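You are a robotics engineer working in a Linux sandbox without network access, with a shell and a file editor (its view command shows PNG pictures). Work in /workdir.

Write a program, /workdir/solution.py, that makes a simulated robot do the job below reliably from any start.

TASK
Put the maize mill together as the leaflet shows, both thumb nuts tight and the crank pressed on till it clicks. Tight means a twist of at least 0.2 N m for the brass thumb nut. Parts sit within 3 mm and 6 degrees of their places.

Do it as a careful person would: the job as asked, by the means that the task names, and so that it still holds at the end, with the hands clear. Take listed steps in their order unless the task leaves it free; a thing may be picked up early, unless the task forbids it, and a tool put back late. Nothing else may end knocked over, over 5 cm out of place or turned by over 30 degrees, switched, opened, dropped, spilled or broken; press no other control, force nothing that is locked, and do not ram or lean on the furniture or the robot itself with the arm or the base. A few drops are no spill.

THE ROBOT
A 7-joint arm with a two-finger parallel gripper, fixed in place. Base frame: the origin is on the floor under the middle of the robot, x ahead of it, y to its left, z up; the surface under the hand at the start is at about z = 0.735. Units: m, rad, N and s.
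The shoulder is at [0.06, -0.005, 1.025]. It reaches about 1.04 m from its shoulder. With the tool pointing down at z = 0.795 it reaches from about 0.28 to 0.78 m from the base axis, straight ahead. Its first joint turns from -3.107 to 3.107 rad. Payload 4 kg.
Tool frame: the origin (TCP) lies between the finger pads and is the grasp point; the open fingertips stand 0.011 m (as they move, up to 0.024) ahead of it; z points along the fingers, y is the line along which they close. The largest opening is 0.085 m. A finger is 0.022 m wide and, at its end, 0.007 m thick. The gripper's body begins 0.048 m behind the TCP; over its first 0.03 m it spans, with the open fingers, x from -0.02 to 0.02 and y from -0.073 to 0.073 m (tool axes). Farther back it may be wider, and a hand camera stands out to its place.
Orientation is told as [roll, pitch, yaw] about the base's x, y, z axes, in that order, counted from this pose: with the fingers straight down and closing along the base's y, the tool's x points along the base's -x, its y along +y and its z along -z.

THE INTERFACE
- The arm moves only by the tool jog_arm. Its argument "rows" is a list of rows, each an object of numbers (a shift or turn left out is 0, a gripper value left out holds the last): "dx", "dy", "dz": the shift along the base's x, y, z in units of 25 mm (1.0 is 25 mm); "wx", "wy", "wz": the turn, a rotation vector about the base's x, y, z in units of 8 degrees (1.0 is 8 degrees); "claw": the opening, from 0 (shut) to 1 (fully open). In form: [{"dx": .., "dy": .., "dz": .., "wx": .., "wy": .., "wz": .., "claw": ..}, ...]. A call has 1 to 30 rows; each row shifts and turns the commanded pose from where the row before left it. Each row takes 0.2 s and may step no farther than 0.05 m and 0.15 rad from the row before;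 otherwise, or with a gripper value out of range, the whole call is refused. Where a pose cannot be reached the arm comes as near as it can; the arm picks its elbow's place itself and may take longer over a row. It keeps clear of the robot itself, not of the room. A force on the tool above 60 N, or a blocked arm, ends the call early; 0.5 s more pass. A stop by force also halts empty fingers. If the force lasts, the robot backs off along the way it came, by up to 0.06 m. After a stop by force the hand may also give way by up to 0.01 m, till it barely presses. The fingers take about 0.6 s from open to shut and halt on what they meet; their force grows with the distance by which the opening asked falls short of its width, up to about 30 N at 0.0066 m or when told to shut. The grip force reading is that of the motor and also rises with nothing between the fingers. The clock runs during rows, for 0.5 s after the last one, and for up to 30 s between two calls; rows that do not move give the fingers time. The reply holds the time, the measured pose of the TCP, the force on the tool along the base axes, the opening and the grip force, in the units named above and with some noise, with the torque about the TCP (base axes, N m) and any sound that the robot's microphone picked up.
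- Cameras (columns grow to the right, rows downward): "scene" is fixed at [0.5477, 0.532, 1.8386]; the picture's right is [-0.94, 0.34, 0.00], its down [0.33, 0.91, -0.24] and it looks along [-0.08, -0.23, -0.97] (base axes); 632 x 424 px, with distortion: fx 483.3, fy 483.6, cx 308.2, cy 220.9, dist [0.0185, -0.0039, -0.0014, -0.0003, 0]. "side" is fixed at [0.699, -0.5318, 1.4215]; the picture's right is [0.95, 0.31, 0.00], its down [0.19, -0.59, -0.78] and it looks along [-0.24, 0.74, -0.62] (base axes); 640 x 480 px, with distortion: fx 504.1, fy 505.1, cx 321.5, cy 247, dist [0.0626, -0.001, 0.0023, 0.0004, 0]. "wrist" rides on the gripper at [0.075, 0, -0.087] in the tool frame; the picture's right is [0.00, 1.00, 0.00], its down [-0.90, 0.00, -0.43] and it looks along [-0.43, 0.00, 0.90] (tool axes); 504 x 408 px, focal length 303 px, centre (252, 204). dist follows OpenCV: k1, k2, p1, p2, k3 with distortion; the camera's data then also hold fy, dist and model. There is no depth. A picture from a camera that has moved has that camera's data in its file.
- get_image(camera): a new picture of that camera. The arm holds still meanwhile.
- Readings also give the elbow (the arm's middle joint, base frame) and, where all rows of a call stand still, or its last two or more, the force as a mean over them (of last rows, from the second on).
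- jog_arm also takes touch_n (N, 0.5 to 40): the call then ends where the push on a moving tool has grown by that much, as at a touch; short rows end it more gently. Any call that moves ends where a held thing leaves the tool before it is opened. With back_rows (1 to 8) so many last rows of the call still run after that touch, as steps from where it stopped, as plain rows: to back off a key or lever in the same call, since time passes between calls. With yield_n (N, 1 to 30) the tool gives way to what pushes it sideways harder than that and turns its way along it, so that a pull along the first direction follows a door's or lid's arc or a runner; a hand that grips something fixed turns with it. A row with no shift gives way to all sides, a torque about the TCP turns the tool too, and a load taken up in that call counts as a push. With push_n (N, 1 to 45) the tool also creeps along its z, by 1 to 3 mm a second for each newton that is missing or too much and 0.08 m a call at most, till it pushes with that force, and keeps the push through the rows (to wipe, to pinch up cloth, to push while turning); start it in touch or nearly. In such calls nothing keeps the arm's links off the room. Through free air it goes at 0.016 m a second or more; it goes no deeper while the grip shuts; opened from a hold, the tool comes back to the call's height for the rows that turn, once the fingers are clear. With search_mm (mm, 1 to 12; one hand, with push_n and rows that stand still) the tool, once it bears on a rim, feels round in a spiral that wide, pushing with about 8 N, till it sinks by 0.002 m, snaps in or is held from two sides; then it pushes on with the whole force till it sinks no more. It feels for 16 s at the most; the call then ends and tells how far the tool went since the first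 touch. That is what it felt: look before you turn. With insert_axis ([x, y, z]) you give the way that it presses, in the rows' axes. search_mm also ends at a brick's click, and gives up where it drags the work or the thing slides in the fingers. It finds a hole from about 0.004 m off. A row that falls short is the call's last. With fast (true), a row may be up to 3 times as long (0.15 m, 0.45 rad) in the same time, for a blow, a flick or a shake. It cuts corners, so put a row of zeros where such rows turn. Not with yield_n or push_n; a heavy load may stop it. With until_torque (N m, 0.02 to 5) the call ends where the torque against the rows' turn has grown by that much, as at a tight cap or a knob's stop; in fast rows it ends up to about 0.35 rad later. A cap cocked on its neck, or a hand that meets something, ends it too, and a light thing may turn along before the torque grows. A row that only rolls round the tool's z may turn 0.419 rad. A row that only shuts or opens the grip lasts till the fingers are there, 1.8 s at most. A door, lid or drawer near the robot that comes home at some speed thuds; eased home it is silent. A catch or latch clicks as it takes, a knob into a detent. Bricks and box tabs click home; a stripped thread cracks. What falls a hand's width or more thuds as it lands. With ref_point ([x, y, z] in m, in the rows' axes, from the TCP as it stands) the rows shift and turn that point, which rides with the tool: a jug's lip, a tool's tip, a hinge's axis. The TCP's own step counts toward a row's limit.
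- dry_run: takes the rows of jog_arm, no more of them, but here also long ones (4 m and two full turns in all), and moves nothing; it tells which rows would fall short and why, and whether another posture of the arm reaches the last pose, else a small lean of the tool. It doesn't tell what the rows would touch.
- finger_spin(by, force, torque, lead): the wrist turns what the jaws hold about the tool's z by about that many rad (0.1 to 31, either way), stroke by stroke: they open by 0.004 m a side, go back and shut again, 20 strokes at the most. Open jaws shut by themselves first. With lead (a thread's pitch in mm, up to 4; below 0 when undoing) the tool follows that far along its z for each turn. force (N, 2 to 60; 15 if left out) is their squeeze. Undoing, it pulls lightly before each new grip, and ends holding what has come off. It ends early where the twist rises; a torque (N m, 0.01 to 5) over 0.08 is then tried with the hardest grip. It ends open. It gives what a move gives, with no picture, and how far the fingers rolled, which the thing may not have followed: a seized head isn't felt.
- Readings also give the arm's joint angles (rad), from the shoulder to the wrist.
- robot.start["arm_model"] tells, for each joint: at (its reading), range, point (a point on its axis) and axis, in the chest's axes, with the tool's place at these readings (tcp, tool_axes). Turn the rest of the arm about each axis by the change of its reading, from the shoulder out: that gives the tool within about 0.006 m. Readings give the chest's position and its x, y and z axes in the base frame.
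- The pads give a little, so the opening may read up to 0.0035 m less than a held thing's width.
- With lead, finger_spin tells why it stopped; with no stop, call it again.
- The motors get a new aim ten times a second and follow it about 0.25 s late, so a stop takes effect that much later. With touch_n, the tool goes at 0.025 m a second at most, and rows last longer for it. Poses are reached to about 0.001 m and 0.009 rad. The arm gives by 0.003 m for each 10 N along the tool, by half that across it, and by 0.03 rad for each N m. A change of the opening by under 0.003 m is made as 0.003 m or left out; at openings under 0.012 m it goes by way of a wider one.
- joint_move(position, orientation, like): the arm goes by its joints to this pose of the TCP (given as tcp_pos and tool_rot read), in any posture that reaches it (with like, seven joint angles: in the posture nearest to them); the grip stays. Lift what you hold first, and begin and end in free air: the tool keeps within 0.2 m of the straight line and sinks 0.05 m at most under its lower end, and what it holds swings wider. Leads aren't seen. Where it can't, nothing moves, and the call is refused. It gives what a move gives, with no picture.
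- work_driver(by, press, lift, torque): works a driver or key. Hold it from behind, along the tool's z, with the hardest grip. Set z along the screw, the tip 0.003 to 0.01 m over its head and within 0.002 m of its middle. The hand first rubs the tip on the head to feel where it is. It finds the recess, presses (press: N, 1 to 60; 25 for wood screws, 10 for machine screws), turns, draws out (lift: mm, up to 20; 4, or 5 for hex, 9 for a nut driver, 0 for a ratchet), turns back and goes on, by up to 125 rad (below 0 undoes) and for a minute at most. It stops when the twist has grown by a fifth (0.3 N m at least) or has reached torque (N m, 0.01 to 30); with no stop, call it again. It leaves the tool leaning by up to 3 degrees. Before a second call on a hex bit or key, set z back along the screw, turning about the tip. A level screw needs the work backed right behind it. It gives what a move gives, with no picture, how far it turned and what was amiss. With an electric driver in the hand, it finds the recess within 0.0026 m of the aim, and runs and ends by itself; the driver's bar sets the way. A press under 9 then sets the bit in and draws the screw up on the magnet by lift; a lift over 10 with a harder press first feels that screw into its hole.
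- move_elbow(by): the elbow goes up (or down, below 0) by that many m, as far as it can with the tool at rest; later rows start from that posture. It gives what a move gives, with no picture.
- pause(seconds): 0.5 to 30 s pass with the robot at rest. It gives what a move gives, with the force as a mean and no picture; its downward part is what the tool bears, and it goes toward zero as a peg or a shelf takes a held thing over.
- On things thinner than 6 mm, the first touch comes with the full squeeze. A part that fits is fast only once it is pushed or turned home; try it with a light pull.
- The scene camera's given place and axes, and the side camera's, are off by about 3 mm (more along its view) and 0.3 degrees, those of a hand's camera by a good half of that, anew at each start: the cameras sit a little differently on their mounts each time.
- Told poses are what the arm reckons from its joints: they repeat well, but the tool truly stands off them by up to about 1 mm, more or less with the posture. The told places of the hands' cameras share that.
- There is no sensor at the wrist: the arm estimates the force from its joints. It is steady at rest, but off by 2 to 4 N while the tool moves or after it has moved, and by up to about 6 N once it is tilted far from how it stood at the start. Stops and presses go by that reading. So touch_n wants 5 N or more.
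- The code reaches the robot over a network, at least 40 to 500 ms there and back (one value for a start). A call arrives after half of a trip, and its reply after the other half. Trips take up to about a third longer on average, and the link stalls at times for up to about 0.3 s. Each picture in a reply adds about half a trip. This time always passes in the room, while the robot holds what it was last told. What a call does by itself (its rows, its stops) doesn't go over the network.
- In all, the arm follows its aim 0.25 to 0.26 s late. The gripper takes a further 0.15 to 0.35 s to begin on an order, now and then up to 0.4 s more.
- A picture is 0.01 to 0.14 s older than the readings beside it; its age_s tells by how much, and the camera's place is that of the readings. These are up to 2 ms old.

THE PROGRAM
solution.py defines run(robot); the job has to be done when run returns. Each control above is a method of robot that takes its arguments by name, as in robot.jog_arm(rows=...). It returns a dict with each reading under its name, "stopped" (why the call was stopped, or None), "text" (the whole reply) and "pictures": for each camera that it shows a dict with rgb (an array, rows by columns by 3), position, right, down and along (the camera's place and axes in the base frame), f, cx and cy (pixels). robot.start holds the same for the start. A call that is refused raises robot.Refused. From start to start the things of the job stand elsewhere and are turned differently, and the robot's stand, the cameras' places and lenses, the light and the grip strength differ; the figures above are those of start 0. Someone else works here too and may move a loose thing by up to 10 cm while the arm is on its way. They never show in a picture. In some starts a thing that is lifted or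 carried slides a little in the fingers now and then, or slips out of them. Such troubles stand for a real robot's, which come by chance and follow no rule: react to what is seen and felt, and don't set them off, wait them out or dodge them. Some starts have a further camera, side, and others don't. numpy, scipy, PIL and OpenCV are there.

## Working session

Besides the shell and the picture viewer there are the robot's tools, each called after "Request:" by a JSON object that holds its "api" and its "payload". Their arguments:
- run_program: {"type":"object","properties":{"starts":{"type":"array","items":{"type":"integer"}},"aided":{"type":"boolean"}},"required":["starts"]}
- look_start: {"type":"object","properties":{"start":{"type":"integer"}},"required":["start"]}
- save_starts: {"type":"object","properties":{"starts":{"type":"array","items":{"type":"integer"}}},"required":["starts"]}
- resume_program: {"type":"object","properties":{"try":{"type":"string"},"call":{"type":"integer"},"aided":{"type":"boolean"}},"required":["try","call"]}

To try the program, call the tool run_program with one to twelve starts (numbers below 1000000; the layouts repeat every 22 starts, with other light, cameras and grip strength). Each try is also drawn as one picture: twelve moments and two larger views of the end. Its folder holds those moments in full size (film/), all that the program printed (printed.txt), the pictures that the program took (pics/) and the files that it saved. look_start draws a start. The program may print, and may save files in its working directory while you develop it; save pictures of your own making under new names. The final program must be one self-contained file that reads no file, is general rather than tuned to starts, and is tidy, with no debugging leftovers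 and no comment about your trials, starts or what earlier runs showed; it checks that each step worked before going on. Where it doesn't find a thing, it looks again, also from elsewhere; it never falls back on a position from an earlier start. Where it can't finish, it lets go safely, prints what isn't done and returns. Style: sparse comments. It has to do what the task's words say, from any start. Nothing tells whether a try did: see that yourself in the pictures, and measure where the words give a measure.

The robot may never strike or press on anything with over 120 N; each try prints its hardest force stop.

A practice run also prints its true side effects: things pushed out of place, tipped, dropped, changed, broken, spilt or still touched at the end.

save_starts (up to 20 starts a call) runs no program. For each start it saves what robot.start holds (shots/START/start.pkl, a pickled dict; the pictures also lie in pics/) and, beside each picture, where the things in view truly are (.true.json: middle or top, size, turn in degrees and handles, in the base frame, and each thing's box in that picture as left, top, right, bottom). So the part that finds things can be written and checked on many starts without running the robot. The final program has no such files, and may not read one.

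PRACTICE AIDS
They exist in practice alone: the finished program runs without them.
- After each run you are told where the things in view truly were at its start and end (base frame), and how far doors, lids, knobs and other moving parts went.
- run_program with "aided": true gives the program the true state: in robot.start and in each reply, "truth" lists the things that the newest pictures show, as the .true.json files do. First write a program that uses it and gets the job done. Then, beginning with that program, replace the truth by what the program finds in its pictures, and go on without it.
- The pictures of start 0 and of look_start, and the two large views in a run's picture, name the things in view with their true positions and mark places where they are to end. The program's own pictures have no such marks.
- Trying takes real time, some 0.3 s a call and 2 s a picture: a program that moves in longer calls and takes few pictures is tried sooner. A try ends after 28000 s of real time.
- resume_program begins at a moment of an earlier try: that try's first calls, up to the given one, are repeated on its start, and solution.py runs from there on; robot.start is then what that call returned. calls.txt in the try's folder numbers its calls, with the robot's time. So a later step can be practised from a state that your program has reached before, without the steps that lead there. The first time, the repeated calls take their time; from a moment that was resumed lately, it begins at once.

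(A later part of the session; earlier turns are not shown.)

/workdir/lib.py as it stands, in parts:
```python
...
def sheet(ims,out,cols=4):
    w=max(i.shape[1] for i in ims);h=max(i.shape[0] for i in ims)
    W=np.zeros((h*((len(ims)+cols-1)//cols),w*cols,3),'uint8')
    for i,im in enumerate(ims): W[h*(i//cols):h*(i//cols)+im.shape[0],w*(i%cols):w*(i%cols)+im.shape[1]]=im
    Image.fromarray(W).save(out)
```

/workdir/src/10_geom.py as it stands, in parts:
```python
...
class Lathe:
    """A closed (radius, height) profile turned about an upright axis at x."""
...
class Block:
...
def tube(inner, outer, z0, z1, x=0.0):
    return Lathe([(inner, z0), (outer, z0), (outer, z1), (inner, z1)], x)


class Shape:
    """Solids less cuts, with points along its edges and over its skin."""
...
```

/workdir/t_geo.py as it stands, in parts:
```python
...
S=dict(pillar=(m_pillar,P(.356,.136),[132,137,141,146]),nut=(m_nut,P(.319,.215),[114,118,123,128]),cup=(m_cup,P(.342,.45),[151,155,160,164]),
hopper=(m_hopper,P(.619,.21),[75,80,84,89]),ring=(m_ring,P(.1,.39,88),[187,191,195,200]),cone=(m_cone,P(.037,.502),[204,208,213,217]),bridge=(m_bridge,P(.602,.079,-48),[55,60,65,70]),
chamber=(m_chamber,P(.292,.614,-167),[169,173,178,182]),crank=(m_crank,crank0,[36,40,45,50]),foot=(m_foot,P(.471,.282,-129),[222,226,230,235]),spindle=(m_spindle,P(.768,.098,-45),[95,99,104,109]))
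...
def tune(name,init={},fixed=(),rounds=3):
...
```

View /workdir/v/a.png

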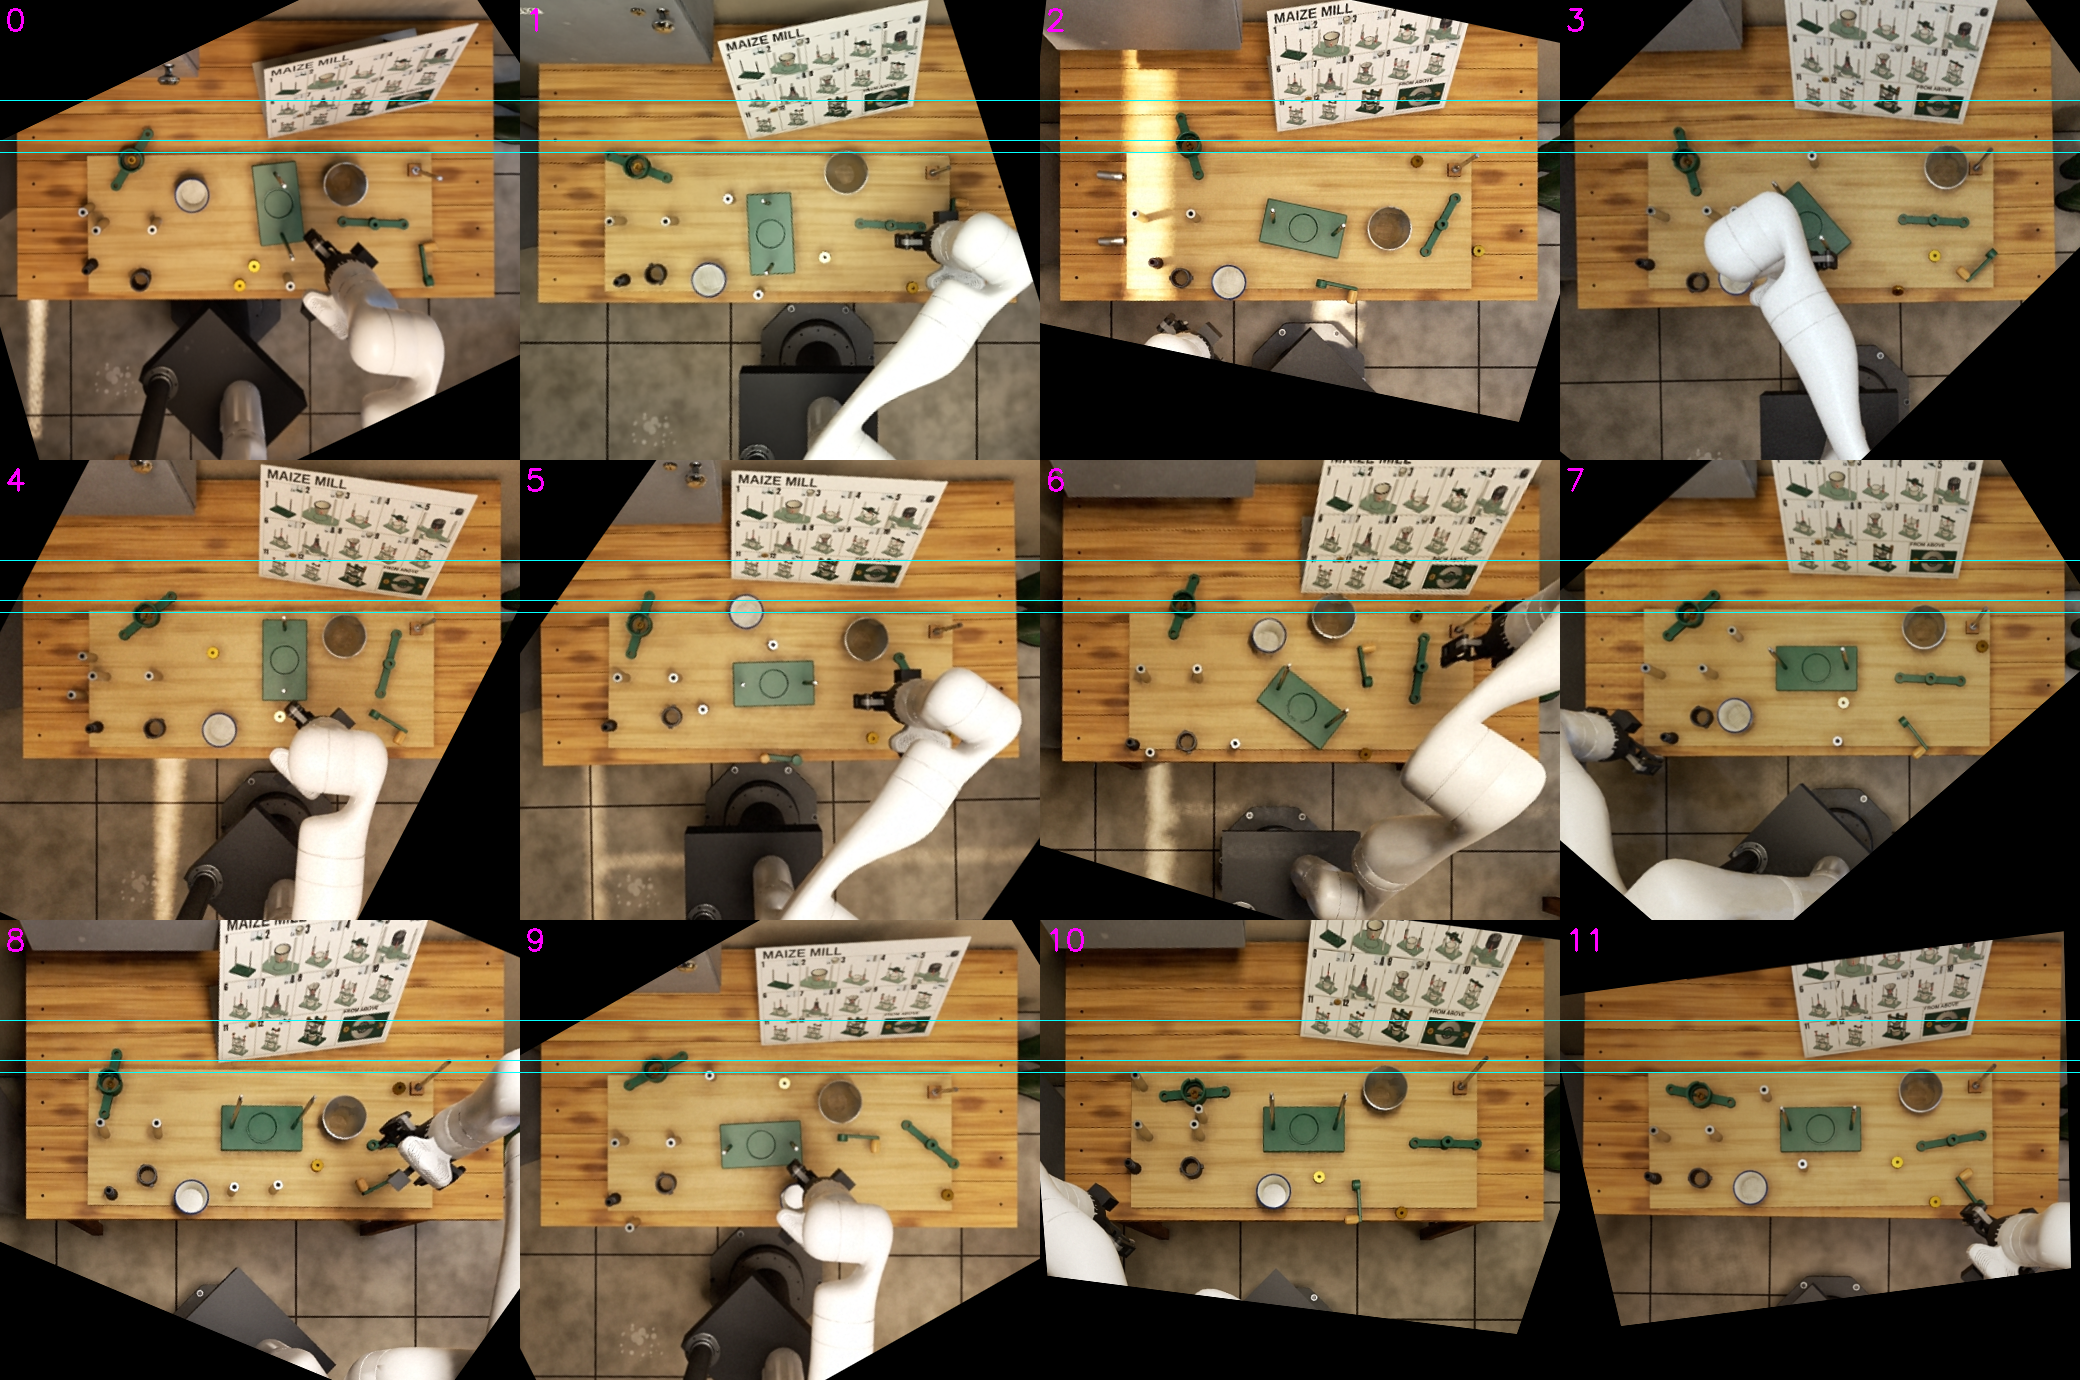

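View /workdir/v/b.png

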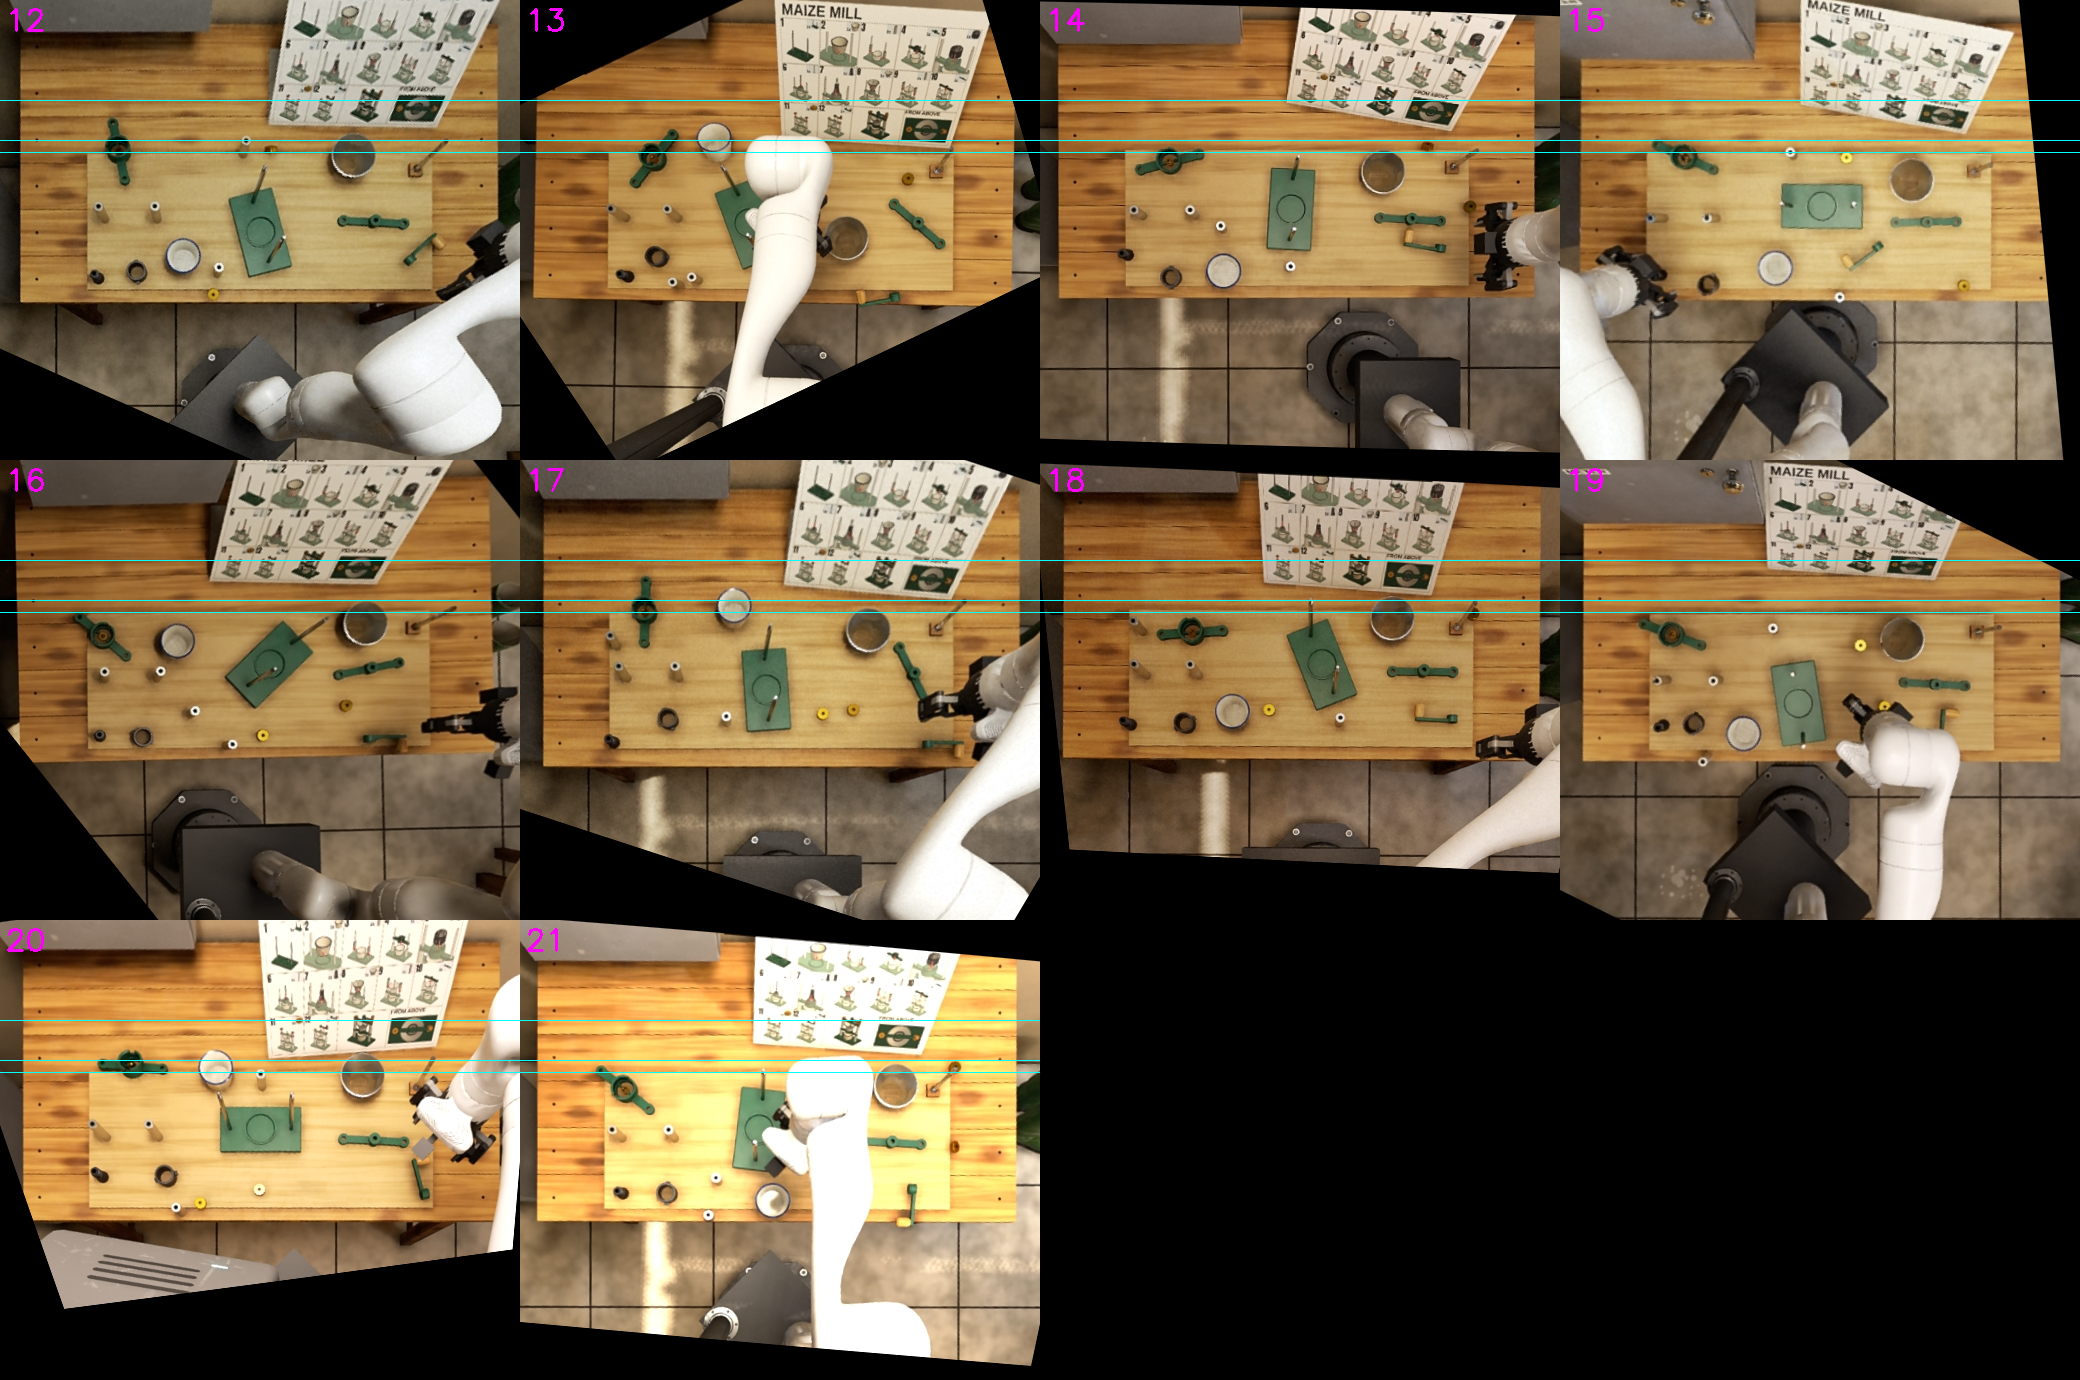

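```bash
cd /workdir && sed -n '/^cal/,$p' runs/004_start0/printed.txt | grep -v 'true err' | cut -c1-150 | tail -52; cat runs/004_start0/calls.txt | tail -12 | cut -c1-200
```

```text
   fix err [-28.7   0.1  20. ] [ -57.722  149.218 -165.109] [-0.782, 0.463, -1.105, 2.023, 0.588, 0.838, 2.628] None 91.2 [0.0, 1.9, -0.3] 0.0852
   fix err [-28.4   0.5  19.9] [ -64.255  149.38  -172.002] [-0.761, 0.461, -1.093, 2.021, 0.595, 0.843, 2.609] None 92.5 [1.1, 0.7, 1.0] 0.0852
   fix err [-28.8   0.3  19.4] [ -62.767  148.208 -168.783] [-0.778, 0.464, -1.103, 2.025, 0.592, 0.834, 2.627] None 93.7 [0.7, 0.3, 1.5] 0.0852
new err [-28.9   0.3  19.6] [ -53.154  150.911 -174.77 ] [-0.838, 0.415, -1.152, 1.885, 0.511, 1.018, 2.698] None 94.8 [1.6, 1.8, 1.1] 0.0852
   fix err [-28.7   0.6  19.9] [ -54.857  146.342 -172.204] [-0.958, 0.475, -1.227, 1.984, 0.627, 0.778, 2.815] None 96.0 [1.0, 1.1, 1.2] 0.0852
   fix err [-28.4   0.6  19.9] [ -53.919  150.723 -178.3  ] [-0.953, 0.478, -1.222, 1.979, 0.623, 0.787, 2.81] None 96.8 [1.3, 0.9, 0.6] 0.0852
   fix err [-28.1   0.5  20.1] [ -54.725  150.262 -174.015] [-0.958, 0.48, -1.229, 1.981, 0.625, 0.784, 2.82] None 97.7 [3.1, -0.3, 0.9] 0.0852
   fix err [-29.    0.8  19.1] [ -54.412  150.628 -169.373] [-0.958, 0.48, -1.227, 1.986, 0.627, 0.78, 2.817] None 98.6 [2.6, -1.5, 1.9] 0.0852
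new err [-28.5   0.2  19.3] [ -51.418  150.727 -172.826] [-0.791, 0.487, -1.122, 1.957, 0.663, 0.789, 2.676] None 99.4 [1.8, 1.4, 1.2] 0.0852
   fix err [-28.7   0.3  19.1] [ -53.683  147.251 -174.252] [-0.871, 0.553, -1.122, 2.046, 0.812, 0.536, 2.779] None 100.9 [0.1, 2.2, 0.2] 0.0852
   fix err [-28.8   0.5  19. ] [ -56.69   144.175 -175.111] [-0.871, 0.553, -1.122, 2.046, 0.812, 0.536, 2.779] None 102.2 [0.2, 2.1, 0.2] 0.0852
   fix err [-28.9   0.7  18.9] [ -57.083  150.174 -174.638] [-0.874, 0.562, -1.129, 2.037, 0.803, 0.55, 2.787] None 103.4 [0.7, 1.2, 0.6] 0.0852
   fix err [-28.5   0.1  19.3] [ -50.731  149.187 -174.179] [-0.881, 0.56, -1.129, 2.044, 0.808, 0.536, 2.787] None 104.7 [1.0, 1.2, 0.3] 0.0852
new err [-29.2   0.4  19.7] [ -46.674  154.699 -172.544] [-1.005, 0.599, -1.332, 1.902, 0.756, 0.775, 2.82] None 105.7 [1.1, 1.7, 0.4] 0.0852
   fix err [-28.6   0.   19.8] [ -48.466  154.167 -171.441] [-1.077, 0.787, -1.41, 1.965, 1.023, 0.642, 2.848] None 106.9 [1.4, 0.9, 1.2] 0.0852
   fix err [-29.   -0.1  19.7] [ -51.639  150.552 -173.403] [-1.08, 0.782, -1.408, 1.972, 1.026, 0.635, 2.845] None 107.8 [1.3, 1.2, 0.6] 0.0852
   fix err [-29.2   1.   19.9] [ -51.653  155.889 -172.001] [-1.075, 0.789, -1.412, 1.962, 1.016, 0.648, 2.85] None 108.6 [1.3, 1.7, 1.4] 0.0852
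   fix err [-28.6   0.7  19.9] [ -49.869  160.457 -171.817] [-1.077, 0.791, -1.412, 1.96, 1.016, 0.649, 2.855] None 109.5 [1.3, 2.5, 0.8] 0.0852
 err [-28.    0.4  19.6] [ -67.708  152.131 -157.781] [-0.653, 0.745, -1.072, 1.635, 0.654, 1.353, 2.416] None 111.5 [0.7, 1.2, 2.2] 0.0852
 err [-28.5   0.8  19.4] [ -67.082  154.339 -163.679] [-0.585, 0.899, -0.935, 1.759, 0.806, 1.119, 2.295] None 115.3 [-0.5, 2.1, 2.2] 0.0
touch err [-28.5   0.8  19.3] [ -67.082  154.339 -163.679] [-0.56, 0.955, -0.885, 1.778, 0.862, 1.051, 2.258] None 117.8 [0.9, 0.9, 3.3] 0.0
clock: 117.8
tcp_pos: [0.4715, -0.0292, 0.7743]
tool_rot: [-0.08, 0.148, -0.17]
force: [0.9, 0.9, 3.3]
ft_torque: [0.16, -0.11, 0.21]
finger_gap: 0.0
grasp_force: 24.0
joint angles: [-0.56, 0.955, -0.885, 1.778, 0.862, 1.051, 2.258]
elbow: [0.3441, -0.1882, 1.2718]
joints allow a turn about the tool's z of: [6.283, -1.047]
chest position: [-0.0002, 0.0001, 1.0249]
chest axes: [[1.0, 0.0, 0.0], [0.0, 1.0, 0.0], [0.0, 0.0, 1.0]]
still err [-28.3   0.7  19.6] [ -67.082  154.339 -163.679] [-0.562, 0.955, -0.887, 1.778, 0.862, 1.051, 2.258] None 118.8 [0.8, 0.9, 3.3] 0.0
still err [-28.3   0.8  19.6] [ -67.082  154.339 -163.679] [-0.562, 0.955, -0.887, 1.778, 0.862, 1.051, 2.258] None 119.9 [0.9, 0.9, 3.3] 0.0
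up10 err [-28.5   0.4  28.9] [ -67.082  154.339 -163.679] [-0.569, 0.939, -0.899, 1.775, 0.846, 1.066, 2.269] None 121.2 [1.0, 1.2, 0.9] 0.0
push err [-29.2   0.3  22.6] [ -67.082  154.339 -163.679] [-0.564, 0.948, -0.888, 1.78, 0.857, 1.054, 2.262] None 122.2 [1.6, -0.1, 1.5] 0.0
clock: 122.2
tcp_pos: [0.4708, -0.0297, 0.7776]
tool_rot: [-0.08, 0.148, -0.17]
force: [1.6, -0.1, 1.5]
mean force: [1.23, 0.67, 1.13]
ft_torque: [0.12, 0.06, 0.03]
finger_gap: 0.0
grasp_force: 24.5
joint angles: [-0.564, 0.948, -0.888, 1.78, 0.857, 1.054, 2.262]
elbow: [0.3419, -0.188, 1.2739]
joints allow a turn about the tool's z of: [6.283, -1.047]
chest position: [-0.0002, 0.0001, 1.0249]
chest axes: [[1.0, 0.0, 0.0], [0.0, 1.0, 0.0], [0.0, 0.0, 1.0]]
still err [-29.2   0.4  22.8] [ -67.082  154.339 -163.679] [-0.564, 0.948, -0.89, 1.782, 0.857, 1.054, 2.262] None 123.3 [1.6, -0.1, 1.5] 0.0
up10 err [-29.1   0.6  32.9] [ -67.082  154.339 -163.679] [-0.571, 0.93, -0.902, 1.777, 0.84, 1.073, 2.272] None 124.5 [0.4, 1.8, 0.7] 0.0
69 108.6 s jog_arm
70 109.5 s jog_arm
71 111.5 s jog_arm
72 113.9 s jog_arm
73 115.3 s jog_arm
74 117.8 s jog_arm
75 118.8 s jog_arm
76 119.9 s jog_arm
77 121.2 s jog_arm
78 122.2 s jog_arm
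79 123.3 s jog_arm
80 124.5 s jog_arm
```

```bash
cd /workdir && cat > t_geo2.py <<'E'
from t_geo import *
import t_geo
def m_crank(ri=5.8,ro=13,h=19,a0=0.5,a1=7.5,w=7.5,l=88,hx=80,hr=11.5,h1=42,ch=3,ch0=1.5): return Shape([Lathe([(ri,0),(ro,0),(ro,h),(0,h),(0,h-4),(ri,h-4)]),Block(8,l,-w,w,a0,a1),Lathe([(0,a1),(hr-ch0,a1),(hr,a1+ch0*2),(hr,h1-ch*2),(hr-ch,h1),(0,h1)],hx)])
def m_foot(t=12,si=33,so=36,sh=4,rr=4.6,rt=3.8,zs=183,h=197,x=75,a=100.3,b=55.3): return Shape([Block(-a,a,-b,b,0,t),tube(si,so,t-1,t+sh)]+[Lathe([(0,5),(rr,5),(rr,zs),(rt,zs),(rt,h),(0,h)],s*x) for s in (-1,1)],step=2)
S['crank']=(m_crank,crank0,[36,40,45,50]); S['foot']=(m_foot,)+S['foot'][1:]
ims=tune('crank')+tune('foot',fixed=('x',))
sheet(ims,'v/a.png')
E
time python t_geo2.py
```

```text
crank {'ri': 6.65, 'ro': 12.65, 'h': 17.55, 'a0': 0.5, 'a1': 7.8, 'w': 6.95, 'l': 88.0, 'hx': 80.25, 'hr': 10.7, 'h1': 42.0, 'ch': 3.0, 'ch0': 1.7} 0.65 pos [ 0.7946 -0.4553 -0.0696] perview [[-0.1, -0.1, 0.2], [-0.1, 0.1, 0.0], [-0.3, -0.1, -0.0], [0.3, -0.0, -0.0]]
foot {'t': 12.0, 'si': 32.75, 'so': 35.9, 'sh': 4.9, 'rr': 4.6, 'rt': 4.4, 'zs': 182.75, 'h': 195.55, 'x': 75, 'a': 100.65, 'b': 55.2} 0.8 pos [ 0.9224  0.5789 -0.0808] perview [[-0.3, -0.3, 0.1], [0.1, -0.1, -0.1], [0.1, 0.1, -0.0], [-0.1, 0.2, 0.2]]
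real	0m14.741s
user	0m14.666s
sys	0m0.100s
```

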